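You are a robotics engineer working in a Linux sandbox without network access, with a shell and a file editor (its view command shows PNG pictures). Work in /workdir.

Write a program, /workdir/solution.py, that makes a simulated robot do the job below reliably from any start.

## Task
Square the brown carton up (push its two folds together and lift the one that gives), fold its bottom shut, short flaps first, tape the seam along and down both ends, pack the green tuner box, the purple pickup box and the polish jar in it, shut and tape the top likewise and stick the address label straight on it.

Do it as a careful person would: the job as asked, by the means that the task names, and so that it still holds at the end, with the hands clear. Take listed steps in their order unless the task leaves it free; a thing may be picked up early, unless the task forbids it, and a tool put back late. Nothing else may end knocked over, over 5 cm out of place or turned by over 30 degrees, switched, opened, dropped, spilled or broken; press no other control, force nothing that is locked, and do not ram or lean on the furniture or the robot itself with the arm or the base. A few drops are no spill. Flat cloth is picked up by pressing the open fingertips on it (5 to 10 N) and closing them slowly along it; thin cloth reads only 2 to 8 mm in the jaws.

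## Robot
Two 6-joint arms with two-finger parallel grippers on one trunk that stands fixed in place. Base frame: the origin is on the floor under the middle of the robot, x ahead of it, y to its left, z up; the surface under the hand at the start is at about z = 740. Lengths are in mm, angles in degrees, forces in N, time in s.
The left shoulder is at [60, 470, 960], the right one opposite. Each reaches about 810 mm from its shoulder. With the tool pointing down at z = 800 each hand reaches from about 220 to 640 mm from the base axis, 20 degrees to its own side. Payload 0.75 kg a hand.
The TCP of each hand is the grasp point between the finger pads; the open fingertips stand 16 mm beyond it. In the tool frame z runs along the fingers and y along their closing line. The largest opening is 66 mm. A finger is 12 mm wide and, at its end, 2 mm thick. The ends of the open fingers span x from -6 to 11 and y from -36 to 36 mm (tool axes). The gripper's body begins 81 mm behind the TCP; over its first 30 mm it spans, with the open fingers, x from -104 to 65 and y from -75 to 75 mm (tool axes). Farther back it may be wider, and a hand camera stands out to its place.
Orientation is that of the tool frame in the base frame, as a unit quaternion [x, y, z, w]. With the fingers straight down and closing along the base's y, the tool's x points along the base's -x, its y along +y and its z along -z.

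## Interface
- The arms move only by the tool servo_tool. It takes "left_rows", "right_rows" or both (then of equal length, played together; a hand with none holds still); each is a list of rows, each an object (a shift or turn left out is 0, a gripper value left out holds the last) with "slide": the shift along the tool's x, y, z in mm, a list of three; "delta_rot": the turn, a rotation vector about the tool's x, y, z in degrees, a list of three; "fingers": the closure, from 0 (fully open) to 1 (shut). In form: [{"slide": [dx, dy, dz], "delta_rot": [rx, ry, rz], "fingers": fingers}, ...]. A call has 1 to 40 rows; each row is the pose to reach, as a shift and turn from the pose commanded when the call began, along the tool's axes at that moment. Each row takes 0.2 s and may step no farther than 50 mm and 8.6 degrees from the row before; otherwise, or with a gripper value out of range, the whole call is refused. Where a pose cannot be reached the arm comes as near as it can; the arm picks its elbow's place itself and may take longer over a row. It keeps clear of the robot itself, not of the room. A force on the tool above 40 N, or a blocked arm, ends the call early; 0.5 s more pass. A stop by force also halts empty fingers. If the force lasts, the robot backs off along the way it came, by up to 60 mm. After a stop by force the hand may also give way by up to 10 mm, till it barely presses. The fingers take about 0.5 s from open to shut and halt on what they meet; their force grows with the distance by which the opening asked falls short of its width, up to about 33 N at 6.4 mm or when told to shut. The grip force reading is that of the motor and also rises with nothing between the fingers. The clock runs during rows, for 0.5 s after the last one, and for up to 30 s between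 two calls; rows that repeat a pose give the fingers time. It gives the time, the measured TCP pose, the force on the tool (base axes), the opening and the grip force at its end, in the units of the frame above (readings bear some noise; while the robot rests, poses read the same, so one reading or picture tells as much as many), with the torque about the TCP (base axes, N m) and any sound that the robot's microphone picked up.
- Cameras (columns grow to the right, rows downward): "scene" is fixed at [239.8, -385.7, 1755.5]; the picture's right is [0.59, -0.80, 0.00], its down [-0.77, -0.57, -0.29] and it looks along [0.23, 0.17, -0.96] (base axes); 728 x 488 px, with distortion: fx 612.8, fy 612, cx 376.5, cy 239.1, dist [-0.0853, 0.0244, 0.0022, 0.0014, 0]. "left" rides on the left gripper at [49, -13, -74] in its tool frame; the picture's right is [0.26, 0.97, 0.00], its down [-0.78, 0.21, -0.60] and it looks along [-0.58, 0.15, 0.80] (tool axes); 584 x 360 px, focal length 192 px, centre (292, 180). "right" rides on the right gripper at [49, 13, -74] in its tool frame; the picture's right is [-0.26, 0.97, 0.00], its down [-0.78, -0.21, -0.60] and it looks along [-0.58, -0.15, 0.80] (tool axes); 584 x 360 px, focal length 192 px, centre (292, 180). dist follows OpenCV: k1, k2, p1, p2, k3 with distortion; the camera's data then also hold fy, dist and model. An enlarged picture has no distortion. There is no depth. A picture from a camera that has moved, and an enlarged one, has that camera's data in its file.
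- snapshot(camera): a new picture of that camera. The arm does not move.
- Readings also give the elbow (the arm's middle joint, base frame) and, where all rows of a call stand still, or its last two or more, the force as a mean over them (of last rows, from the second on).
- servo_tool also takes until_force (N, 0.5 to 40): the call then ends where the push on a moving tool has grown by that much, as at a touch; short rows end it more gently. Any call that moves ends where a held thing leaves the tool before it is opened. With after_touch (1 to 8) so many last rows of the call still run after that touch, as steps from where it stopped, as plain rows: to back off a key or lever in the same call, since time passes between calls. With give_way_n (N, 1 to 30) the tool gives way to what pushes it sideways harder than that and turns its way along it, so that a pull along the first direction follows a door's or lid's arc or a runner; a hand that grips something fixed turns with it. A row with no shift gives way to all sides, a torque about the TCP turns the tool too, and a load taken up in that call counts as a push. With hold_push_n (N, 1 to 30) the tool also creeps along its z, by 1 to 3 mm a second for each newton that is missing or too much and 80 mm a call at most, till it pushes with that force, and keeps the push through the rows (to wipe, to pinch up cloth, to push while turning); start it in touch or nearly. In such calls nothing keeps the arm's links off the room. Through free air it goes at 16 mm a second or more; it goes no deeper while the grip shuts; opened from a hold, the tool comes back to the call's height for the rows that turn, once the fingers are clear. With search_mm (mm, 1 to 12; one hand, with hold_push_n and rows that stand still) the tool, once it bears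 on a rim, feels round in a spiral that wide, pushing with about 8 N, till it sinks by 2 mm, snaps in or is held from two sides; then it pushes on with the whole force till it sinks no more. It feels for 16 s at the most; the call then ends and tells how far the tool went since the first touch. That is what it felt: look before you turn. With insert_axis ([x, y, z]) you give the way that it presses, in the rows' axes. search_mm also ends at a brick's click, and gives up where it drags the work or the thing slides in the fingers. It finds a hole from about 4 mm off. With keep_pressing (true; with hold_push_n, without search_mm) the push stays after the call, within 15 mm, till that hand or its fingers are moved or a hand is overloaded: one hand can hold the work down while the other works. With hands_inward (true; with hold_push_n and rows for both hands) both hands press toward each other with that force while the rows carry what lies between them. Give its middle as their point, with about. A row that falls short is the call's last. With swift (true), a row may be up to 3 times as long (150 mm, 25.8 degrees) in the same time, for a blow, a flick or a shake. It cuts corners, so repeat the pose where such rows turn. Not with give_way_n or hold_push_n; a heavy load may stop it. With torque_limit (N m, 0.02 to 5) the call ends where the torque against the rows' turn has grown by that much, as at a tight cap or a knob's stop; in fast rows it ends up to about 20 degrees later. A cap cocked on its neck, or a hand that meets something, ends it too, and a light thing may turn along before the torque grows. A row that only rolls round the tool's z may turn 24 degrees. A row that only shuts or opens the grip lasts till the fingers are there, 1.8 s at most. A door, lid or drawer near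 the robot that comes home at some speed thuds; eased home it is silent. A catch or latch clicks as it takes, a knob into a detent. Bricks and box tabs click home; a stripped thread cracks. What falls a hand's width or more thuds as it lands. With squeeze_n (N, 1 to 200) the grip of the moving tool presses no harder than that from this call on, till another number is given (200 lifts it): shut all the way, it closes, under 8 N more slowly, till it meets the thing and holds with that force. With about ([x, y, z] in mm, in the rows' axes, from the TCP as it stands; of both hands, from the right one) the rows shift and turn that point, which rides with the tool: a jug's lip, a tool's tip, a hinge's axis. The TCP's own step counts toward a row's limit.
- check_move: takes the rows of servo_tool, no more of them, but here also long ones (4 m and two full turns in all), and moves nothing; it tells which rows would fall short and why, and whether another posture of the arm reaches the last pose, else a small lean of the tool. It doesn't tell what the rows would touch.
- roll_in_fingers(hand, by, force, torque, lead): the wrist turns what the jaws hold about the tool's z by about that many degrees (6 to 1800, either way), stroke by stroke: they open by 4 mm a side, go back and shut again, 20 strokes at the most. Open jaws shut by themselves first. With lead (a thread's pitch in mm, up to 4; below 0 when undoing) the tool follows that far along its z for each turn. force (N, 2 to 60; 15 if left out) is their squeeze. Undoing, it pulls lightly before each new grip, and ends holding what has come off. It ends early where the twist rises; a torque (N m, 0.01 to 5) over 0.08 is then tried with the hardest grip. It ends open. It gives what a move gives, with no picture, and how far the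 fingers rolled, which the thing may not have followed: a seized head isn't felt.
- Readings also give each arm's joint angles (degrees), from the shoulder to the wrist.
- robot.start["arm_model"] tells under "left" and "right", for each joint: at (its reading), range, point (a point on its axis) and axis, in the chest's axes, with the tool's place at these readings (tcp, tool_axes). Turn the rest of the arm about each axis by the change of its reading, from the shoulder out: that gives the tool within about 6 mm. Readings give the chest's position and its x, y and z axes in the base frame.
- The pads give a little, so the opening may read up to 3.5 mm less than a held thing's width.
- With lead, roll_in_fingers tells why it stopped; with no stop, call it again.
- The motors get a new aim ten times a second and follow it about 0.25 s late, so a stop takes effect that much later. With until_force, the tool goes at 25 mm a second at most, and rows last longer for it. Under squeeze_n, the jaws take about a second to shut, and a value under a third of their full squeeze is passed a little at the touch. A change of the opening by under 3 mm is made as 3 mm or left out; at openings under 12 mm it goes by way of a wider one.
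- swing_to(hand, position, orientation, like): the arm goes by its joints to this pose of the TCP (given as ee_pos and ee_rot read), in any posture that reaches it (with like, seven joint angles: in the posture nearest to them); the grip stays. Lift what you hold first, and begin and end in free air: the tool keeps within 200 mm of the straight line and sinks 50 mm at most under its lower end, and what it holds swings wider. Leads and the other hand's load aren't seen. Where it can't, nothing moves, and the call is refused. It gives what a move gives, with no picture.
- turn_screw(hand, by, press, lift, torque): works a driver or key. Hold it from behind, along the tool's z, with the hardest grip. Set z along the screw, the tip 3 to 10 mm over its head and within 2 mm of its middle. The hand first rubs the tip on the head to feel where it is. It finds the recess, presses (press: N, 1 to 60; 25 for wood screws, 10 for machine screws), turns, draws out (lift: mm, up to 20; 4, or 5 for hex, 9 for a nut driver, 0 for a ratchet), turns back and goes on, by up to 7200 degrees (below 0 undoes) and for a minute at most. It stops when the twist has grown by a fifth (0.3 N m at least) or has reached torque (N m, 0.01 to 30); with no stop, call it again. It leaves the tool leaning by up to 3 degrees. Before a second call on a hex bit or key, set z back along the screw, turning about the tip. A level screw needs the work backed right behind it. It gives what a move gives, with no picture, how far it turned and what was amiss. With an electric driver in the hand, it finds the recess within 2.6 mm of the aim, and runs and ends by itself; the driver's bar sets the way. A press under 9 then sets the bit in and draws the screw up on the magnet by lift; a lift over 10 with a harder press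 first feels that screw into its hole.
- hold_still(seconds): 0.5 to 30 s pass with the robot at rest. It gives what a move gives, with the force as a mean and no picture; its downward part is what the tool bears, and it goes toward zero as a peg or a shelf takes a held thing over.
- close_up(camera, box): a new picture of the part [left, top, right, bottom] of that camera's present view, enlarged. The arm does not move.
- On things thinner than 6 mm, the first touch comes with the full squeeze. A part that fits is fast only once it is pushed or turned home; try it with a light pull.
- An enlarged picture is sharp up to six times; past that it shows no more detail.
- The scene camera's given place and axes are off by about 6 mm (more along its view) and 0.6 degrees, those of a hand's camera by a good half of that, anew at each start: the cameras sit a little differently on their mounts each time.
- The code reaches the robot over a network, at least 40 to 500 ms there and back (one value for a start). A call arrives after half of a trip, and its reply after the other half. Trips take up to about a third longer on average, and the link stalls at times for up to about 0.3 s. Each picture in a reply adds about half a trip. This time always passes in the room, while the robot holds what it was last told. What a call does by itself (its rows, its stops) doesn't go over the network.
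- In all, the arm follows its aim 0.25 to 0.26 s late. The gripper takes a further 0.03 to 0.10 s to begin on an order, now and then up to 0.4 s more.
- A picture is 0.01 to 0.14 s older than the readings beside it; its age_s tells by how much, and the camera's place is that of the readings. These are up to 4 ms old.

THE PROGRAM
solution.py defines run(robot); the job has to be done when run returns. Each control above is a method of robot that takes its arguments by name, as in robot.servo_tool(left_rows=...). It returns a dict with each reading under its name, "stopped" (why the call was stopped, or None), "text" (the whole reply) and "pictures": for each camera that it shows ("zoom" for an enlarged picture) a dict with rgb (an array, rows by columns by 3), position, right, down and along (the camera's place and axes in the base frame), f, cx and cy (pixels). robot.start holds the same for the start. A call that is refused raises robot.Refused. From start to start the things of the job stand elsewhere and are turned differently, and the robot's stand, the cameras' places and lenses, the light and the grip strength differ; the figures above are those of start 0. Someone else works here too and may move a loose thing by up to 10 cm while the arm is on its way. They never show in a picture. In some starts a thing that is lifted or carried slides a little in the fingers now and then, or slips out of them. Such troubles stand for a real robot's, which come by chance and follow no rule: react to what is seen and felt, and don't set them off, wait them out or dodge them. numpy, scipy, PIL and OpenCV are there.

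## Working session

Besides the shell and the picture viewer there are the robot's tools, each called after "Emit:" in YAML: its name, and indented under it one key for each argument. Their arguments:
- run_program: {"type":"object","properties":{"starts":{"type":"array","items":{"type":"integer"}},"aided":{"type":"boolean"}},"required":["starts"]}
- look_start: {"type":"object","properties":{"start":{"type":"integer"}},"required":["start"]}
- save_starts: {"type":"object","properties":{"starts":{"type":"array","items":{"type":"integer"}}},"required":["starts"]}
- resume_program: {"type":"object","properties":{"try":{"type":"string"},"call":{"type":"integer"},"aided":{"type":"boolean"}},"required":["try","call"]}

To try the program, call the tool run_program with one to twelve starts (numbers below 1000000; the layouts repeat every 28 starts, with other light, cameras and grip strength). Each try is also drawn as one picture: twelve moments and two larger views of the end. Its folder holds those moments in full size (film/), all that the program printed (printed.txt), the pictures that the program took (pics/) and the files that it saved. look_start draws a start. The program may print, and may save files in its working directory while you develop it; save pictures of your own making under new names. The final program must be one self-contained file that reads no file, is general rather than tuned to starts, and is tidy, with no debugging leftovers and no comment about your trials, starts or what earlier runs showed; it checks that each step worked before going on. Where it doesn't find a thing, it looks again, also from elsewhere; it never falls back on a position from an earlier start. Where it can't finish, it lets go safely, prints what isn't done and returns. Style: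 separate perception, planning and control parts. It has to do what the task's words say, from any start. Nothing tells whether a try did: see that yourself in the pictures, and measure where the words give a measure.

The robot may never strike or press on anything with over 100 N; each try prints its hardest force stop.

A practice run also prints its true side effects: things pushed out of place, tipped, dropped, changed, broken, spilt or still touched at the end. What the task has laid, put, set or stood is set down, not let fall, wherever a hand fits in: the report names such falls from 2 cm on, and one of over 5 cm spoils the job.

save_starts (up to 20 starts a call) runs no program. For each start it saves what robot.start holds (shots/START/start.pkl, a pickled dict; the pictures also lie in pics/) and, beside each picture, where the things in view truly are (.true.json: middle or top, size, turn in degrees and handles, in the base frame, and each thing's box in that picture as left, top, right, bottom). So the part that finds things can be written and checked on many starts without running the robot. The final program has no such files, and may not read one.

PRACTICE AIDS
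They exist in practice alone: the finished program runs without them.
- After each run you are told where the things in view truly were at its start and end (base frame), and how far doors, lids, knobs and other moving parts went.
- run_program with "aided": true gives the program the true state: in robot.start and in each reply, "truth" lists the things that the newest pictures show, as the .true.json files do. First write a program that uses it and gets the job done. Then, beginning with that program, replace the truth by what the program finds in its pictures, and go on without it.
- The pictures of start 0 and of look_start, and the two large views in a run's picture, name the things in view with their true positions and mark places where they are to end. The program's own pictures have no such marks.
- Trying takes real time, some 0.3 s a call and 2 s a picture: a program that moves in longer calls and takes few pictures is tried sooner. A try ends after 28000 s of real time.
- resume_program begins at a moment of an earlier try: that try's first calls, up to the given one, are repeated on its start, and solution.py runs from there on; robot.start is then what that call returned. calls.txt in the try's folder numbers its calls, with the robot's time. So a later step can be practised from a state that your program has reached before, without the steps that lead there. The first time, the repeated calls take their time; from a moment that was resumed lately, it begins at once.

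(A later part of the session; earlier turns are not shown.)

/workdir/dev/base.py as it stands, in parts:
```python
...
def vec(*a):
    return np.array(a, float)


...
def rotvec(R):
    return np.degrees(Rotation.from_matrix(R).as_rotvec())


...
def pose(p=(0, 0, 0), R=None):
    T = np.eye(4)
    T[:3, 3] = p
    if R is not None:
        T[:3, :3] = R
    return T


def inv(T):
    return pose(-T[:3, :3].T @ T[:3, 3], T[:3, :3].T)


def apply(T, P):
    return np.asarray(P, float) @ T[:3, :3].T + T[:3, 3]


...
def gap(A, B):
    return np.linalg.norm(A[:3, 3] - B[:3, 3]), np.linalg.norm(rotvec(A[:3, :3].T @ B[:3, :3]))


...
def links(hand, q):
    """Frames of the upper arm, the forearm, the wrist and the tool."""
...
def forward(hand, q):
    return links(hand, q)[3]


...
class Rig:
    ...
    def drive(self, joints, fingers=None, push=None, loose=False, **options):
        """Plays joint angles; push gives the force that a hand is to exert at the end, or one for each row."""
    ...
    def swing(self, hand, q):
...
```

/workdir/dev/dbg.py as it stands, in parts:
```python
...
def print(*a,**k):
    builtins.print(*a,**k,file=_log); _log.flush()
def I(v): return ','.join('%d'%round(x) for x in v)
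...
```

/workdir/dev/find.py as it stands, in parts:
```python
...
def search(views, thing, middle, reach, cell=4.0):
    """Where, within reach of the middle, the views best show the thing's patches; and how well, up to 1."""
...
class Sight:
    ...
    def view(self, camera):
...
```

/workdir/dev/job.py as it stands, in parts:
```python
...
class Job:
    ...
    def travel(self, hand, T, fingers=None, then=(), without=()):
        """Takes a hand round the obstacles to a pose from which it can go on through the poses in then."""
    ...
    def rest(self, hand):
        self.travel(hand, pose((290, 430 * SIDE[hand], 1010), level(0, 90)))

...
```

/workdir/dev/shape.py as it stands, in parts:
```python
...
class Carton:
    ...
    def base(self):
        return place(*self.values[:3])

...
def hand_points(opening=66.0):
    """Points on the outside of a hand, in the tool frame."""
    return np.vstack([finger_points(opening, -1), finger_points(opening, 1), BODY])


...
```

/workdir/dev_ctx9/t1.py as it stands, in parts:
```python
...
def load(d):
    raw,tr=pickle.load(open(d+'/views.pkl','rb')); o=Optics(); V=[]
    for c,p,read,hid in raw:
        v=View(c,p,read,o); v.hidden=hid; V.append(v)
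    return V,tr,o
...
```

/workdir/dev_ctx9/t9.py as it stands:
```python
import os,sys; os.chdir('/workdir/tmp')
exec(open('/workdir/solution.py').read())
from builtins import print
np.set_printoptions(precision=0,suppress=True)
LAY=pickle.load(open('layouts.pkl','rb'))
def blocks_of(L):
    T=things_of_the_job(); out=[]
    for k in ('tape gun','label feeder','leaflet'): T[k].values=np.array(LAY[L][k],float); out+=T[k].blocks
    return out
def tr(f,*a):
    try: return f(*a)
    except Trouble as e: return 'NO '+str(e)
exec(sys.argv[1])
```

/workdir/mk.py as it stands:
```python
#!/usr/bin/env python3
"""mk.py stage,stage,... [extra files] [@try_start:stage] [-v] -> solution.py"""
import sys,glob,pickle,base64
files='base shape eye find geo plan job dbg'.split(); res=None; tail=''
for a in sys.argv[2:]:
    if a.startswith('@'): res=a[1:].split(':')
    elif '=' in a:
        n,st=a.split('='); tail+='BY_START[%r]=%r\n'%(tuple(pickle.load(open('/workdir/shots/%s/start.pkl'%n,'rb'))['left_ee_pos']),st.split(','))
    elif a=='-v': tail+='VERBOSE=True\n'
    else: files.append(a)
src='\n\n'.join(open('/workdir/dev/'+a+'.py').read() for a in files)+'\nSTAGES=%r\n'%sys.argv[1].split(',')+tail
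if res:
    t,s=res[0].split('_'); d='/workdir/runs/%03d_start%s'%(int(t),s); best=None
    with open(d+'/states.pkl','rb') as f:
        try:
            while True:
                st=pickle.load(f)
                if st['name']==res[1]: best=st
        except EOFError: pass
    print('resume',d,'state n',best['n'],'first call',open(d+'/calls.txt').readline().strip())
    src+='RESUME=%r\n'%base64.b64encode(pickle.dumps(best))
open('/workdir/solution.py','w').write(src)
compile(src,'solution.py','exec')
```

```bash
cd /workdir; sed -n '530,537p' runs/079_start10/calls.txt; tail -5 runs/079_start10/notes.txt | cut -c1-500; python3 dev/t9.py "
with open('/workdir/runs/079_start10/moves.pkl','rb') as f:
    try:
        while True:
            m=pickle.load(f)
            if m['n']>=531: print(m['n'],m['h'],m['want'],m['q'],m['cmd'])
    except EOFError: pass
"; cat runs/079_start10/notes.txt | cut -d' ' -f2- | cut -c1-70 | sort | uniq -c | sort -rn | head
```

```text
530 897.0 s servo_tool
531 899.2 s servo_tool
532 900.5 s servo_tool
533 903.7 s servo_tool
534 904.5 s servo_tool
535 904.8 s snapshot
531 right [ 88.   5.  99. -65.  63.  46.] [ 88.   5. 100. -65.  62.  46.] [ 87.   2.  99. -62.  62.  47.]
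532 left [ 49.  44.  64.  50.  43. -72.] [ 49.  44.  64.  50.  43. -72.] [ 49.  41.  63.  51.  44. -69.]
534 right [-12.  14. 124.  67.  17.  94.] [111. -20. 104. -60.  48.  54.] [-14.  13. 124.  71.  17.  95.]
```

```bash
cd /workdir; cat > dev/x.py <<'E'
def x_way(j):
    rig=j.rig
    rig.swing('left',vec(49,20,64,50,43,-72)); rig.swing('right',vec(88,5,100,-65,63,46))
    a,b,c=vec(88,5,100,-65,63,46),vec(111,-20,104,-60,48,54),vec(-12,14,124,67,17,94)
    for p,q in ((a,b),(b,b+vec(8,-8,0,0,0,0)),(b+vec(8,-8,0,0,0,0),b),(b,blend_q(b,c,.5))):
        n=int(np.abs(q-p).max()/3)+1
        r=rig.drive({'right':list(np.linspace(p,q,n+1)[1:])}); print(n,I(rig.arm['right'].q),I(rig.arm['right'].lag),r['t'],r['stopped'],[l for l in r['text'].split('\n') if len(l)>75 or ':' not in l])
    print(list(r.keys())); print(j.sight.view('scene').pose()[:3,3])
def blend_q(a,b,t): return a+(b-a)*t
E
./mk.py x_way x
```

```text
(no output)
```

Emit:
run_program:
  starts: [10]
  aided: true

```text
start 10: the program ran to its end; ended at 6 s after 4 calls; force stops 2, the hardest at 40 N; side effects: none; picture: runs/080_start10/film.png
truly, at the start (base frame, mm): brown carton middle [427.0, -159.0, 742.0], turned -72.0 degrees; green tuner box middle [531.0, 81.0, 757.0], turned -4.0 degrees; brown carton inside top [385.0, -173.0, 828.0], turned -72.0 degrees; purple pickup box middle [401.0, 140.0, 759.0], turned 166.0 degrees; polish jar middle [440.0, 247.0, 761.0], turned 124.0 degrees; address label middle [507.0, 205.0, 815.0], turned -96.0 degrees; brown carton left bottom flap middle [331.0, -154.0, 749.0], turned to 0.0 degrees (shut 90.0, open 0.0); brown carton left wall middle [416.0, -126.0, 749.0], turned to 2.0 degrees (shut 90.0, open 0.0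); brown carton front bottom flap middle [338.0, -189.0, 742.0], turned to 0.0 degrees (shut 90.0, open 0.0); brown carton left top flap middle [502.0, -98.0, 749.0], turned to 0.0 degrees (shut 90.0, open 0.0); brown carton front top flap middle [517.0, -130.0, 742.0], turned to 0.0 degrees (shut 90.0, open 0.0); brown carton back wall middle [481.0, -320.0, 752.0], turned to 178.0 degrees (shut 90.0, open 0.0); brown carton back bottom flap middle [392.0, -350.0, 752.0], turned to 0.0 degrees (shut 90.0, open 0.0); brown carton right bottom flap middle [407.0, -382.0, 745.0], turned to -0.0 degrees (shut 90.0, open 0.0); brown carton right wall middle [492.0, -354.0, 745.0], turned to 2.0 degrees (shut 90.0, open 0.0); brown carton back top flap middle [570.0, -291.0, 752.0], turned to 0.0 degrees (shut 90.0, open 0.0)
truly, at the end (base frame, mm): brown carton middle [427.0, -159.0, 742.0], turned -72.0 degrees; green tuner box middle [531.0, 81.0, 757.0], turned -4.0 degrees; brown carton inside top [385.0, -173.0, 828.0], turned -72.0 degrees; purple pickup box middle [401.0, 140.0, 759.0], turned 166.0 degrees; polish jar middle [440.0, 247.0, 761.0], turned 124.0 degrees; address label middle [507.0, 205.0, 815.0], turned -96.0 degrees; brown carton left bottom flap middle [331.0, -154.0, 749.0], turned to 0.0 degrees (shut 90.0, open 0.0); brown carton front bottom flap middle [338.0, -189.0, 742.0], turned to 0.0 degrees (shut 90.0, open 0.0); brown carton left wall middle [416.0, -126.0, 749.0], turned to 2.0 degrees (shut 90.0, open 0.0); brown carton left top flap middle [502.0, -98.0, 749.0], turned to 0.0 degrees (shut 90.0, open 0.0); brown carton front top flap middle [517.0, -130.0, 742.0], turned to 0.0 degrees (shut 90.0, open 0.0); brown carton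 back bottom flap middle [392.0, -350.0, 752.0], turned to 0.0 degrees (shut 90.0, open 0.0); brown carton back wall middle [481.0, -320.0, 752.0], turned to 178.0 degrees (shut 90.0, open 0.0); brown carton right bottom flap middle [407.0, -382.0, 745.0], turned to -0.0 degrees (shut 90.0, open 0.0); brown carton right wall middle [492.0, -354.0, 745.0], turned to 2.0 degrees (shut 90.0, open 0.0); brown carton back top flap middle [570.0, -291.0, 752.0], turned to 0.0 degrees (shut 90.0, open 0.0)
truly, parts that move: brown carton left bottom flap turns from 90 (shut) to 0 (open) degrees: 0 at the start, 0 to 0 on the way, 0 at the end; brown carton left wall turns from 90 (shut) to 0 (open) degrees: 2 at the start, 2 to 2 on the way, 2 at the end; brown carton front bottom flap turns from 90 (shut) to 0 (open) degrees: 0 at the start, 0 to 0 on the way, 0 at the end; brown carton left top flap turns from 90 (shut) to 0 (open) degrees: 0 at the start, 0 to 0 on the way, 0 at the end; brown carton front top flap turns from 90 (shut) to 0 (open) degrees: 0 at the start, 0 to 0 on the way, 0 at the end; brown carton back wall turns from 90 (shut) to 0 (open) degrees: 178 at the start, 178 to 178 on the way, 178 at the end; brown carton back bottom flap turns from 90 (shut) to 0 (open) degrees: 0 at the start, 0 to 0 on the way, 0 at the end; brown carton right bottom flap turns from 90 (shut) to 0 (open) degrees: -0 at the start, -0 to -0 on the way, -0 at the end
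FAILED x_way Trouble('dev: force stops')
```

```bash
cd /workdir; cat runs/080_start10/log.txt | cut -c1-700; cat runs/079_start10/printed.txt | tail -5 | cut -c1-300; ls runs/079_start10 runs/079_start10/film
```

```text
   !2 stopped (left hand): the force on the tool passed its limit at 40 N (the reading
   !3 stopped in row 4 (left hand): the force on the tool passed its limit at 40 N (th
FAILED x_way #3 Trouble('dev: force stops') g:2320 < drive:303 < _d:2395 < x_way:2438 < run:2385
     ~ end C 427,-159,742 y-72.0 t0; wall 2
[end] #4 t=4 | L 385,-76,1173 lag 0,0,2 F -4,2,-1 w 66 | R 348,-165,1022 lag 0,0,0 F -5,-10,-4 w 66
FAILED tape Refused('it found no way there; nothing moved')
runs/079_start10:
calls.txt
film
film.png
keep_gun.pkl
keep_tape.pkl
log.txt
moves.pkl
notes.txt
pics
printed.txt
solution.py
states.pkl

runs/079_start10/film:
00_0s.png
01_362s.png
02_520s.png
03_565s.png
04_720s.png
05_748s.png
06_773s.png
07_792s.png
08_823s.png
09_860s.png
10_894s.png
11_905s.png
```

```bash
cd /workdir; python3 - <<'E'
s=open('dev/x.py').read()
s=s.replace("rig.swing('left',vec(49,20,64,50,43,-72)); rig.swing('right',vec(88,5,100,-65,63,46))","j.rest('left'); j.travel('right',forward('right',vec(88,5,100,-65,63,46)))")
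open('dev/x.py','w').write(s)
E
./mk.py x_way x
```

```text
(no output)
```

Emit:
run_program:
  starts: [10]
  aided: true

```text
start 10: the program ran to its end; ended at 20 s after 10 calls; force stops 0; side effects: none; picture: runs/081_start10/film.png
truly, at the start (base frame, mm): brown carton middle [427.0, -159.0, 742.0], turned -72.0 degrees; green tuner box middle [531.0, 81.0, 757.0], turned -4.0 degrees; brown carton inside top [385.0, -173.0, 828.0], turned -72.0 degrees; purple pickup box middle [401.0, 140.0, 759.0], turned 166.0 degrees; polish jar middle [440.0, 247.0, 761.0], turned 124.0 degrees; address label middle [507.0, 205.0, 815.0], turned -96.0 degrees; brown carton left bottom flap middle [331.0, -154.0, 749.0], turned to 0.0 degrees (shut 90.0, open 0.0); brown carton left wall middle [416.0, -126.0, 749.0], turned to 2.0 degrees (shut 90.0, open 0.0); brown carton front bottom flap middle [338.0, -189.0, 742.0], turned to 0.0 degrees (shut 90.0, open 0.0); brown carton left top flap middle [502.0, -98.0, 749.0], turned to 0.0 degrees (shut 90.0, open 0.0); brown carton front top flap middle [517.0, -130.0, 742.0], turned to 0.0 degrees (shut 90.0, open 0.0); brown carton back wall middle [481.0, -320.0, 752.0], turned to 178.0 degrees (shut 90.0, open 0.0); brown carton back bottom flap middle [392.0, -350.0, 752.0], turned to 0.0 degrees (shut 90.0, open 0.0); brown carton right bottom flap middle [407.0, -382.0, 745.0], turned to -0.0 degrees (shut 90.0, open 0.0); brown carton right wall middle [492.0, -354.0, 745.0], turned to 2.0 degrees (shut 90.0, open 0.0); brown carton back top flap middle [570.0, -291.0, 752.0], turned to 0.0 degrees (shut 90.0, open 0.0)
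truly, at the end (base frame, mm): brown carton middle [427.0, -159.0, 742.0], turned -72.0 degrees; green tuner box middle [531.0, 81.0, 757.0], turned -4.0 degrees; brown carton inside top [385.0, -173.0, 828.0], turned -72.0 degrees; purple pickup box middle [401.0, 140.0, 759.0], turned 166.0 degrees; polish jar middle [440.0, 247.0, 761.0], turned 124.0 degrees; address label middle [507.0, 205.0, 815.0], turned -96.0 degrees; brown carton left wall middle [416.0, -126.0, 749.0], turned to 2.0 degrees (shut 90.0, open 0.0); brown carton left bottom flap middle [331.0, -154.0, 749.0], turned to 0.0 degrees (shut 90.0, open 0.0); brown carton front bottom flap middle [338.0, -189.0, 742.0], turned to 0.0 degrees (shut 90.0, open 0.0); brown carton left top flap middle [502.0, -98.0, 749.0], turned to 0.0 degrees (shut 90.0, open 0.0); brown carton front top flap middle [517.0, -130.0, 742.0], turned to 0.0 degrees (shut 90.0, open 0.0); brown carton back wall middle [481.0, -320.0, 752.0], turned to 178.0 degrees (shut 90.0, open 0.0); brown carton back bottom flap middle [392.0, -350.0, 752.0], turned to 0.0 degrees (shut 90.0, open 0.0); brown carton back top flap middle [570.0, -291.0, 752.0], turned to 0.0 degrees (shut 90.0, open 0.0); brown carton right wall middle [492.0, -354.0, 745.0], turned to 2.0 degrees (shut 90.0, open 0.0); brown carton right bottom flap middle [407.0, -382.0, 745.0], turned to -0.0 degrees (shut 90.0, open 0.0)
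truly, parts that move: brown carton left bottom flap turns from 90 (shut) to 0 (open) degrees: 0 at the start, 0 to 0 on the way, 0 at the end; brown carton left wall turns from 90 (shut) to 0 (open) degrees: 2 at the start, 2 to 2 on the way, 2 at the end; brown carton front bottom flap turns from 90 (shut) to 0 (open) degrees: 0 at the start, 0 to 0 on the way, 0 at the end; brown carton left top flap turns from 90 (shut) to 0 (open) degrees: 0 at the start, 0 to 0 on the way, 0 at the end; brown carton front top flap turns from 90 (shut) to 0 (open) degrees: 0 at the start, 0 to 0 on the way, 0 at the end; brown carton back wall turns from 90 (shut) to 0 (open) degrees: 178 at the start, 178 to 178 on the way, 178 at the end; brown carton back bottom flap turns from 90 (shut) to 0 (open) degrees: 0 at the start, 0 to 0 on the way, 0 at the end; brown carton right bottom flap turns from 90 (shut) to 0 (open) degrees: -0 at the start, -0 to -0 on the way, -0 at the end
```

```bash
cd /workdir; cat runs/081_start10/log.txt | cut -c1-900
```

```text
9 109,-18,104,-60,49,53 -11,-9,16 12.0 None ["right hand out of reach, approached as far as the arm can: row 9 (row 9: the arm would meet the robot's body; short by 18.0 mm and 4.0 degrees)"]
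3 109,-18,104,-60,49,53 -48,-52,68 12.9 None ["right hand out of reach, approached as far as the arm can: row 1 (row 1: the arm would meet the robot's body; short by 26.0 mm and 4.0 degrees)"]
3 102,-11,105,-62,49,54 -60,-34,67 14.1 None []
22 44,0,114,-16,34,89 -59,59,20 19.1 None []
['stopped', 'text', 't', 'left_ee_pos', 'left_ee_rot', 'left_force', 'left_torque', 'left_grip_width', 'left_gripper_force', 'left_joint angles', 'left_elbow', 'right_ee_pos', 'right_ee_rot', 'right_force', 'right_torque', 'right_grip_width', 'right_gripper_force', 'right_joint angles', 'right_elbow', "right joints allow a turn about the tool's z of", 'chest position', 'chest axes', 'truth', 'pictures']
[  122.4 -1207.6  1266.6]
     ~ x_way done #10 t=19 cpu 0: C 427,-159,742 y-72.0 t0; wall 2
```

```bash
cd /workdir; cat > /tmp/s.py <<'E'
import glob,pickle
exec(open('/workdir/dev/base.py').read())
np.set_printoptions(precision=0,suppress=True,linewidth=200)
for d in sorted(glob.glob('/workdir/runs/07[4-9]*')):
  with open(d+'/moves.pkl','rb') as f:
    try:
        while True:
            m=pickle.load(f); W,A=forward(m['h'],m['want']),forward(m['h'],m['q'])
            if gap(W,A)[0]>19: print(d[14:],m['n'],m['h'][0],A[:3,3],'lag',W[:3,3]-A[:3,3],'F',m['F'],m['q'])
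    except EOFError: pass
E
python3 /tmp/s.py | head -30
cat > dev/x.py <<'E'
def x_way(j):
    rig=j.rig; j.rest('left')
    for q0 in ((80,-18,104,-60,48,54),(80,-35,110,0,48,0),(80,0,100,0,20,0),(80,0,100,0,75,0),(80,-25,70,0,60,0),(80,25,78,0,78,0),(80,-18,140,0,30,0),(80,10,50,0,30,0)):
        q0=vec(*q0); j.travel('right',forward('right',q0)); A=rig.arm['right']; q0=A.read.copy()
        qs=[q0+vec(d,0,0,0,0,0) for d in range(2,62,2)]
        Ds=[inv(A.sent)@forward('right',q) for q in qs]
        r=rig.robot.check_move(right_rows=[{'slide':D[:3,3].tolist(),'delta_rot':rotvec(D[:3,:3]).tolist()} for D in Ds])
        m=re.search(r'rows? (\d+)',r['text']); print(I(q0),r['text'][:260].replace('\n',' '))
        if m:
            q=qs[int(m.group(1))-1]; fr=links('right',q); P=apply(fr[3],hand_points())
            print('   q1',q[0].round(),'elbow',I(fr[1][:3,3]),'wrist',I(fr[2][:3,3]),'tcp',I(fr[3][:3,3]),'hand min x',I(P[np.argmin(P[:,0])]))
E
./mk.py x_way x
```

```text
076_start18 180 r [ 319. -109. 1017.] lag [  1.   5. -31.] F [ -8. -12.  21.] [ 52.  36.  47.   7. 120.  14.]
076_start18 238 l [411. -97. 920.] lag [ 3. -6. 20.] F [-4. 11.  1.] [ 64.  42.  64. -37.  36.  19.]
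076_start44 140 r [ 321. -106. 1021.] lag [ -1.   1. -34.] F [ -7. -11.  21.] [ 52.  37.  45.   7. 121.  14.]
076_start47 152 r [ 320. -107. 1011.] lag [ -0.   2. -25.] F [-4. -6. 18.] [ 52.  38.  46.   7. 121.  14.]
076_start47 153 r [ 321. -106. 1011.] lag [ -1.   2. -25.] F [-2. -2. -1.] [ 52.  38.  46.   7. 121.  14.]
076_start47 155 r [ 323. -477. 1124.] lag [ 8.  7. 20.] F [ 9. -4.  4.] [ -30.  -16.  104.   41.  104. -105.]
077_start18 142 r [ 320. -108. 1017.] lag [  1.   4. -31.] F [ -8. -11.  20.] [ 52.  37.  47.   7. 120.  14.]
077_start18 190 l [408. -99. 918.] lag [ 3. -5. 19.] F [-4.  6.  1.] [58. 41. 64.  1. 32. -1.]
077_start44 138 r [ 320. -108. 1022.] lag [ -0.   3. -36.] F [ -9. -12.  23.] [ 52.  36.  46.   7. 120.  14.]
077_start44 204 r [ 482. -231.  967.] lag [ -4.  -2. -26.] F [-11.  -1.  28.] [  9.  41.  70.  61. 101.  68.]
077_start44 206 r [ 483. -231.  966.] lag [ -5.  -1. -25.] F [-10.  -1.  27.] [  9.  41.  70.  61. 101.  68.]
077_start47 140 r [ 318. -107. 1013.] lag [  2.   3. -26.] F [-6. -8. 18.] [ 52.  37.  47.   7. 120.  14.]
077_start47 188 l [400. -41. 920.] lag [ 2. -7. 18.] F [-1.  4.  4.] [ 58.  31.  83. -10.  24.  13.]
078_start18 142 r [ 320. -108. 1013.] lag [  0.   3. -26.] F [ -7. -11.  18.] [ 52.  37.  47.   7. 120.  14.]
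078_start44 37 l [422. 123. 790.] lag [ -4.   3. -24.] F [-8.  9. 19.] [44. 41. 81. -0. 56. 45.]
078_start44 38 l [422. 121. 791.] lag [ -4.   6. -25.] F [-1. -0.  1.] [44. 40. 81.  0. 56. 45.]
078_start44 153 r [ 323. -107. 1024.] lag [ -3.   2. -37.] F [ -8. -11.  21.] [ 52.  37.  44.   7. 121.  15.]
078_start47 139 r [ 318. -106. 1017.] lag [  2.   2. -30.] F [ -6. -10.  21.] [ 52.  37.  47.   7. 120.  14.]
079_start10 534 r [  38.  -57. 1233.] lag [ 464. -451. -376.] F [-3. 11.  0.] [111. -20. 104. -60.  48.  54.]
079_start12 152 r [ 319. -107. 1006.] lag [  1.   3. -20.] F [-6. -7. 13.] [ 52.  38.  47.   7. 120.  14.]
079_start18 59 l [308. -14. 797.] lag [ -5.  10. -31.] F [-8. 15. 22.] [63. 39. 86.  0. 37. -1.]
079_start18 60 l [314. -14. 797.] lag [-11.  11. -31.] F [-4. 13. 18.] [62. 39. 86.  0. 37. -1.]
079_start18 153 r [ 320. -108. 1020.] lag [  0.   4. -34.] F [ -8. -12.  20.] [ 52.  37.  46.   7. 121.  14.]
079_start44 139 r [ 321. -106. 1023.] lag [ -1.   1. -36.] F [ -9. -13.  22.] [ 52.  37.  45.   7. 121.  14.]
079_start44 372 r [ 392. -130.  818.] lag [ -3. -15. -32.] F [-8. -3. 36.] [ 45.  32.  91.   1.  53. -91.]
079_start47 137 r [ 320. -106. 1010.] lag [ -0.   2. -23.] F [-5. -8. 16.] [ 52.  38.  46.   7. 121.  14.]
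079_start47 138 r [ 320. -106. 1010.] lag [ -0.   1. -23.] F [-1. -2. -1.] [ 52.  38.  46.   7. 121.  14.]
079_start47 140 r [ 323. -477. 1126.] lag [ 7.  6. 19.] F [ 9. -4.  4.] [ -30.  -16.  104.   41.  104. -105.]
079_start9 139 r [ 319. -108. 1021.] lag [  1.   3. -34.] F [ -7. -11.  24.] [ 52.  36.  46.   7. 120.  14.]
079_start9 140 r [ 319. -107. 1023.] lag [  1.   3. -36.] F [-2. -2.  0.] [ 52.  37.  46.   7. 121.  14.]
```

Emit:
run_program:
  starts: [10]
  aided: true

```text
start 10: the program ran to its end; ended at 36 s after 20 calls; force stops 0; side effects: none; picture: runs/082_start10/film.png
truly, at the start (base frame, mm): brown carton middle [427.0, -159.0, 742.0], turned -72.0 degrees; green tuner box middle [531.0, 81.0, 757.0], turned -4.0 degrees; brown carton inside top [385.0, -173.0, 828.0], turned -72.0 degrees; purple pickup box middle [401.0, 140.0, 759.0], turned 166.0 degrees; polish jar middle [440.0, 247.0, 761.0], turned 124.0 degrees; address label middle [507.0, 205.0, 815.0], turned -96.0 degrees; brown carton left bottom flap middle [331.0, -154.0, 749.0], turned to 0.0 degrees (shut 90.0, open 0.0); brown carton left wall middle [416.0, -126.0, 749.0], turned to 2.0 degrees (shut 90.0, open 0.0); brown carton front bottom flap middle [338.0, -189.0, 742.0], turned to 0.0 degrees (shut 90.0, open 0.0); brown carton left top flap middle [502.0, -98.0, 749.0], turned to 0.0 degrees (shut 90.0, open 0.0); brown carton front top flap middle [517.0, -130.0, 742.0], turned to 0.0 degrees (shut 90.0, open 0.0); brown carton back wall middle [481.0, -320.0, 752.0], turned to 178.0 degrees (shut 90.0, open 0.0); brown carton back bottom flap middle [392.0, -350.0, 752.0], turned to 0.0 degrees (shut 90.0, open 0.0); brown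 carton right bottom flap middle [407.0, -382.0, 745.0], turned to -0.0 degrees (shut 90.0, open 0.0); brown carton right wall middle [492.0, -354.0, 745.0], turned to 2.0 degrees (shut 90.0, open 0.0); brown carton back top flap middle [570.0, -291.0, 752.0], turned to 0.0 degrees (shut 90.0, open 0.0)
truly, at the end (base frame, mm): brown carton middle [427.0, -159.0, 742.0], turned -72.0 degrees; green tuner box middle [531.0, 81.0, 757.0], turned -4.0 degrees; brown carton inside top [385.0, -173.0, 828.0], turned -72.0 degrees; purple pickup box middle [401.0, 140.0, 759.0], turned 166.0 degrees; polish jar middle [440.0, 247.0, 761.0], turned 124.0 degrees; address label middle [507.0, 205.0, 815.0], turned -96.0 degrees; label feeder middle [567.0, 199.0, 777.0], turned -96.0 degrees
truly, parts that move: brown carton left bottom flap turns from 90 (shut) to 0 (open) degrees: 0 at the start, 0 to 0 on the way, 0 at the end; brown carton left wall turns from 90 (shut) to 0 (open) degrees: 2 at the start, 2 to 2 on the way, 2 at the end; brown carton front bottom flap turns from 90 (shut) to 0 (open) degrees: 0 at the start, 0 to 0 on the way, 0 at the end; brown carton left top flap turns from 90 (shut) to 0 (open) degrees: 0 at the start, 0 to 0 on the way, 0 at the end; brown carton front top flap turns from 90 (shut) to 0 (open) degrees: 0 at the start, 0 to 0 on the way, 0 at the end; brown carton back wall turns from 90 (shut) to 0 (open) degrees: 178 at the start, 178 to 178 on the way, 178 at the end; brown carton back bottom flap turns from 90 (shut) to 0 (open) degrees: 0 at the start, 0 to 0 on the way, 0 at the end; brown carton right bottom flap turns from 90 (shut) to 0 (open) degrees: -0 at the start, -0 to -0 on the way, -0 at the end
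```

```bash
cd /workdir; cat runs/082_start10/log.txt | cut -c1-330
```

```text
80,-18,104,-60,48,54 right hand would fall short: row 16, 17, 18, 19, 20, 21, 22, 23, 24, 25, 26, 27, 28, 29, 30 (row 16: the arm would meet the robot's body; short by 18.0 mm and 2.0 degrees; no clear posture reaches the last pose from here)
   q1 112.0 elbow 73,-503,1264 wrist -38,-225,1284 tcp 28,-49,1218 hand min x -77,-104,1258
80,-34,110,0,47,0 right hand would fall short: row 16, 17, 18, 19, 20, 21, 22, 23, 24, 25, 26, 27, 28, 29, 30 (row 16: the arm would meet the robot's body; short by 14.0 mm and 2.0 degrees; no clear posture reaches the last pose from here)
   q1 112.0 elbow 105,-582,1241 wrist -3,-312,1315 tcp -66,-156,1206 hand min x -118,-228,1266
80,0,101,-1,20,1 right hand would fall short: row 15, 16, 17, 18, 19, 20, 21, 22, 23, 24, 25, 26, 27, 28, 29, 30 (row 15: the arm would meet the robot's body; short by 3.0 mm and 0.0 degrees; no clear posture reaches the last pose from here)
   q1 110.0 elbow 40,-415,1260 wrist -60,-137,1207 tcp -118,26,1107 hand min x -172,-46,1164
80,0,100,0,75,0 right hand would fall short: row 16, 17, 18, 19, 20, 21, 22, 23, 24, 25, 26, 27, 28, 29, 30 (row 16: the arm would meet the robot's body; short by 16.0 mm and 2.0 degrees; no clear posture reaches the last pose from here)
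   q1 112.0 elbow 37,-414,1260 wrist -73,-140,1207 tcp -80,-123,1008 hand min x -156,-134,1082
80,-25,70,0,60,0 right hand would fall short: row 16, 17, 18, 19, 20, 21, 22, 23, 24, 25, 26, 27, 28, 29, 30 (row 16: the arm would meet the robot's body; short by 14.0 mm and 2.0 degrees; no clear posture reaches the last pose from here; it does with the tool turned by [3.0, 
   q1 112.0 elbow 86,-535,1258 wrist 6,-337,1469 tcp -66,-158,1415 hand min x -112,-245,1459
80,25,78,0,78,0 right hand would fall short: row 16, 17, 18, 19, 20, 21, 22, 23, 24, 25, 26, 27, 28, 29, 30 (row 16: the arm would meet the robot's body; short by 19.0 mm and 2.0 degrees; no clear posture reaches the last pose from here)
   q1 112.0 elbow -6,-303,1208 wrist -114,-32,1140 tcp -114,-35,940 hand min x -193,-38,1037
80,-17,140,0,30,0 right hand would fall short: row 16, 17, 18, 19, 20, 21, 22, 23, 24, 25, 26, 27, 28, 29, 30 (row 16: the arm would meet the robot's body; short by 13.0 mm and 2.0 degrees; no clear posture reaches the last pose from here)
   q1 112.0 elbow 72,-501,1264 wrist -22,-266,1103 tcp -56,-180,925 hand min x -122,-219,1001
80,10,50,0,30,0 right hand would fall short: row 15, 16, 17, 18, 19, 20, 21, 22, 23, 24, 25, 26, 27, 28, 29, 30 (row 15: the arm would meet the robot's body; short by 4.0 mm and 0.0 degrees; no clear posture reaches the last pose from here)
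   q1 110.0 elbow 23,-366,1245 wrist -66,-122,1396 tcp -133,66,1397 hand min x -180,-27,1421
     ~ x_way done #20 t=36 cpu 0: C 427,-159,742 y-72.0 t0; wall -
```

```bash
cd /workdir; python3 dev/t9.py "
K=kept('/workdir/runs/079_start18/keep_gun.pkl'); ims=[]
for vs,hand,grasp,vals,z,t in K[:2]:
    G=hand@inv(grasp); S=[apply(G,s) for s in (HANDLE,ROLL,STRIP,ON_ROLLER)]
    for v in vs: ims.append(cv2.resize(draw(v,[(S,(0,255,0))],apply(G,(30,0,0)),110,2),(400,400)))
cv2.imwrite('m.jpg',np.hstack(ims))
"; ls runs/079_start18/pics | grep right.png | tail -3
```

```text
262_right.png
273_right.png
276_right.png
```

View /workdir/tmp/m.jpg

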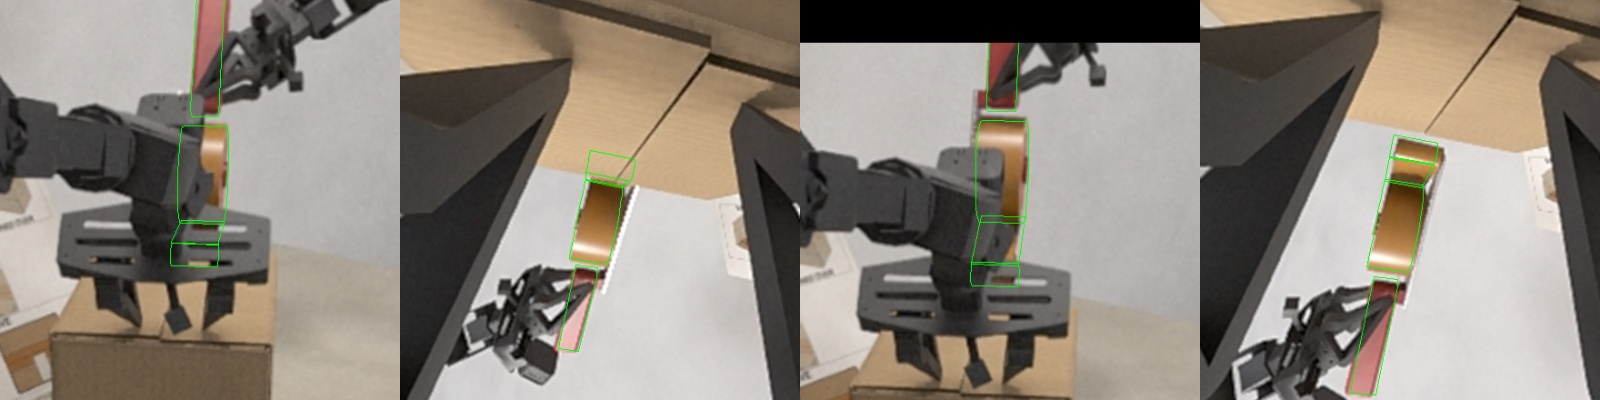

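```bash
cd /workdir; python3 dev/t9.py "
import glob
from builtins import print as P
print=lambda *a,**k:None
for d in sorted(glob.glob('/workdir/runs/07[89]*/keep_gun.pkl')):
  for vs,hand,grasp,vals,z,t in kept(d):
    c=Carton(vals,z); U=c.seam; o=[]
    for v in vs: v.hide(c.solids,3)
    for use in (vs[:1],vs[1:],vs):
        g,a=fit_gun(use,hand,grasp); D=inv(grasp)@g
        o.append('%s sw %3.0f a %.2f |'%(apply(inv(U)@hand@inv(g),ROLLER)-apply(inv(U)@hand@inv(grasp),ROLLER),rotvec((grasp@inv(g))[:3,:3])[1] ,a))
    G=hand@inv(grasp); P(d[14:25],*o,'true centre off',(np.array(t['centre'])-apply(G,(-36,-8,0)))@U[:3,:3],'handle',(np.array(t['handles'][0])-apply(G,(-125,-24,0)))@U[:3,:3])
"
```

```text
078_start44 [ -8. -57.   8.] sw  17 a 0.72 | [ -2. -51.   5.] sw  14 a 0.67 | [ -7. -57.   8.] sw  17 a 0.69 | true centre off [-4. -9.  0.] handle [-2. 20.  1.]
078_start47 [-1. -3.  0.] sw   1 a 0.73 | [ 0. -4.  0.] sw  -0 a 0.77 | [-2. -4. -1.] sw   1 a 0.73 | true centre off [-5. -1.  2.] handle [-7. -0.  6.]
079_start10 [-2. -1. -0.] sw  -0 a 0.98 | [ 0. -8.  1.] sw   2 a 0.77 | [ 1. -8. -2.] sw   2 a 0.87 | true centre off [-3. -5.  1.] handle [-3. -3.  6.]
079_start10 [-2. -1.  0.] sw  -0 a 0.57 | [-0. -6.  0.] sw   1 a 0.91 | [-2. -4. -1.] sw   0 a 0.66 | true centre off [-4. -3.  2.] handle [-5. -3.  7.]
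079_start12 [ -2. -42.   2.] sw  13 a 0.49 | [ -2. -37.   3.] sw  11 a 0.72 | [ -3. -41.   2.] sw  13 a 0.57 | true centre off [-5. -4.  0.] handle [-5. 19.  2.]
079_start12 [ -3. -46.   5.] sw  15 a 0.75 | [ -1. -38.   2.] sw  12 a 0.76 | [ -4. -43.   3.] sw  14 a 0.76 | true centre off [-6. -5. -0.] handle [-4. 19.  2.]
079_start18 [-0. -5.  1.] sw   1 a 0.00 | [-0. -5. -0.] sw   1 a 0.64 | [-1. -7.  1.] sw   2 a 0.70 | true centre off [-2. -2.  1.] handle [-3.  1.  6.]
079_start18 [-0. -4.  0.] sw   1 a 0.00 | [-0. -6.  3.] sw   2 a 0.94 | [-0. -6.  3.] sw   2 a 0.96 | true centre off [-2. -2.  2.] handle [-2.  2.  7.]
079_start18 [-0. -5.  0.] sw   1 a 0.00 | [-0. -7.  2.] sw   2 a 0.96 | [-0. -7.  2.] sw   2 a 0.96 | true centre off [-1. -3.  1.] handle [-4.  0.  5.]
079_start44 [ -7. -46.   6.] sw  14 a 0.72 | [ -2. -45.   4.] sw  13 a 0.74 | [ -6. -46.   6.] sw  14 a 0.66 | true centre off [-4. -3.  2.] handle [-3. 22.  4.]
079_start44 [ -3. -43.   4.] sw  13 a 0.76 | [ -1. -37.   2.] sw  10 a 0.59 | [ -3. -43.   4.] sw  13 a 0.70 | true centre off [ 0. -3. -3.] handle [ 0. 19. -0.]
079_start47 [-2. -4.  1.] sw   1 a 0.78 | [-0. -4. -0.] sw   0 a 0.81 | [-2. -4. -0.] sw   1 a 0.77 | true centre off [-5.  1.  2.] handle [-7.  1.  6.]
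079_start47 [-2. -2.  1.] sw   0 a 0.80 | [-0. -2. -0.] sw  -0 a 0.96 | [-3. -2.  0.] sw   0 a 0.87 | true centre off [-5.  1.  1.] handle [-6.  1.  4.]
079_start9/ [-8. -7. -1.] sw   2 a 0.81 | [-0. -8.  1.] sw   2 a 0.58 | [-8. -7. -1.] sw   1 a 0.75 | true centre off [-7. -9.  2.] handle [-9. -7.  6.]
079_start9/ [-4. -7.  0.] sw   2 a 0.85 | [ -0. -10.   1.] sw   3 a 0.73 | [-4. -8. -0.] sw   2 a 0.79 | true centre off [ -5. -11.  -2.] handle [-6. -7.  2.]
```

```bash
cd /workdir; grep -h "   !" runs/0[4-8]*/log.txt | sed 's/![0-9]* //; s/[0-9]\+/N/g' | cut -c1-90 | sort | uniq -c | sort -rn | head; grep -l "thud" runs/0[4-8]*/log.txt | tr '\n' ' '; for s in 44 47 12 9; do sed -n '/turn_over done/q;/tape done/,$p' runs/079_start$s/log.txt | grep "held [0-9-]" | sed -n '1p;4p;$p' | cut -c1-130; done; grep -c . runs/079_start44/log.txt; grep -h "see #" runs/079_start*/log.txt | awk 'NF>6' | cut -c1-110 | head -20
```

```text
     31    stopped in row N (right hand): the force on the tool passed its limit at N N (the readi
      6    stopped in row N (left hand): the force on the tool passed its limit at N N (the readin
      6    stopped in row N (left hand): the force on the tool passed its limit at N N (th
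      5    stopped in row N (right hand): the force on the tool passed its limit at N N (t
      3    stopped in row N (right hand): the arm was blocked; the commanded pose is now the measu
      3    stopped in row N (left hand): the held thing left the tool; the commanded pose is now t
      2    stopped in row N (right hand): the force on the tool passed its limit at N N (
      2    stopped in row N (right hand): the arm was blocked; the commanded pose is now th
      2    stopped in row N (right hand): the arm was blocked; the commanded pose is now t
      2    stopped in row N (left hand): the held thing left the tool; the commanded pose i
runs/070_start32/log.txt   held 21 C 287,-163,878 -76.0 90 | -15 lag 0,0,-5 F -10,20,7 | -24 lag -1,0,-5 F 9,-15,-3
  held 73 C 489,-123,819 -81.0 90 | 27 lag 0,0,-4 F -10,24,6 | 36 lag 1,-1,-3 F -3,-14,4
  held -4 C 489,-121,794 -81.0 90 | 19 lag 0,1,-4 F -11,25,8 | 27 lag 0,-1,-3 F -7,-17,5
  held 21 C 275,-240,876 -76.0 90 | -15 lag -1,-1,-3 F -11,29,8 | -25 lag 0,1,-3 F 8,-21,4
  held 73 C 445,-205,820 -80.0 90 | 26 lag 0,0,-3 F -10,30,4 | 35 lag 0,1,-3 F -3,-18,5
  held -4 C 445,-204,793 -80.0 90 | 16 lag 1,0,-1 F -11,30,7 | 28 lag 0,1,-3 F -2,-18,5
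  held 21 C 304,-218,878 -77.0 90 | -15 lag 0,0,-5 F -11,22,7 | -26 lag 1,-2,-4 F 5,-13,5
  held 73 C 472,-186,818 -80.0 90 | 30 lag 1,1,-5 F -10,24,5 | 36 lag 3,-1,-2 F -6,-13,6
  held -4 C 471,-184,793 -80.0 90 | 23 lag 0,2,-7 F -9,24,7 | 28 lag 2,0,-3 F -5,-14,5
  held 21 C 350,-216,876 -77.0 90 | -14 lag 0,0,-4 F -12,24,6 | -24 lag 1,-1,-4 F 4,-13,3
  held 73 C 523,-180,823 -79.0 90 | 25 lag 1,-1,-5 F -11,24,4 | 33 lag 1,-2,-4 F -3,-12,4
  held -4 C 522,-179,795 -78.0 90 | 19 lag 0,0,-5 F -11,25,8 | 27 lag 1,-1,-4 F -5,-14,7
231
   see #140 0.17 0.40 0.18 0.40 0.23 0.22 436,-198,12,90,0,0,0,0 err -1,-56,12,67
   see #111 0.24 0.96 514,33,-1,28,2,1,1,0 err 6,11,1,0
   see #151 0.26 0.95 522,10,-3,32,1,2,1,1 err 6,12,1,0
   see #194 0.25 0.93 533,35,-6,34,1,1,1,1 err 6,11,1,0
   see #233 0.27 0.96 538,6,-8,34,1,2,1,1 err 7,12,1,0
   see #276 0.26 0.97 551,22,-11,34,1,1,1,1 err 7,11,1,0
   see #146 0.13 0.96 427,-171,43,83,2,1,-1,-2 err -8,-2,0,1
```

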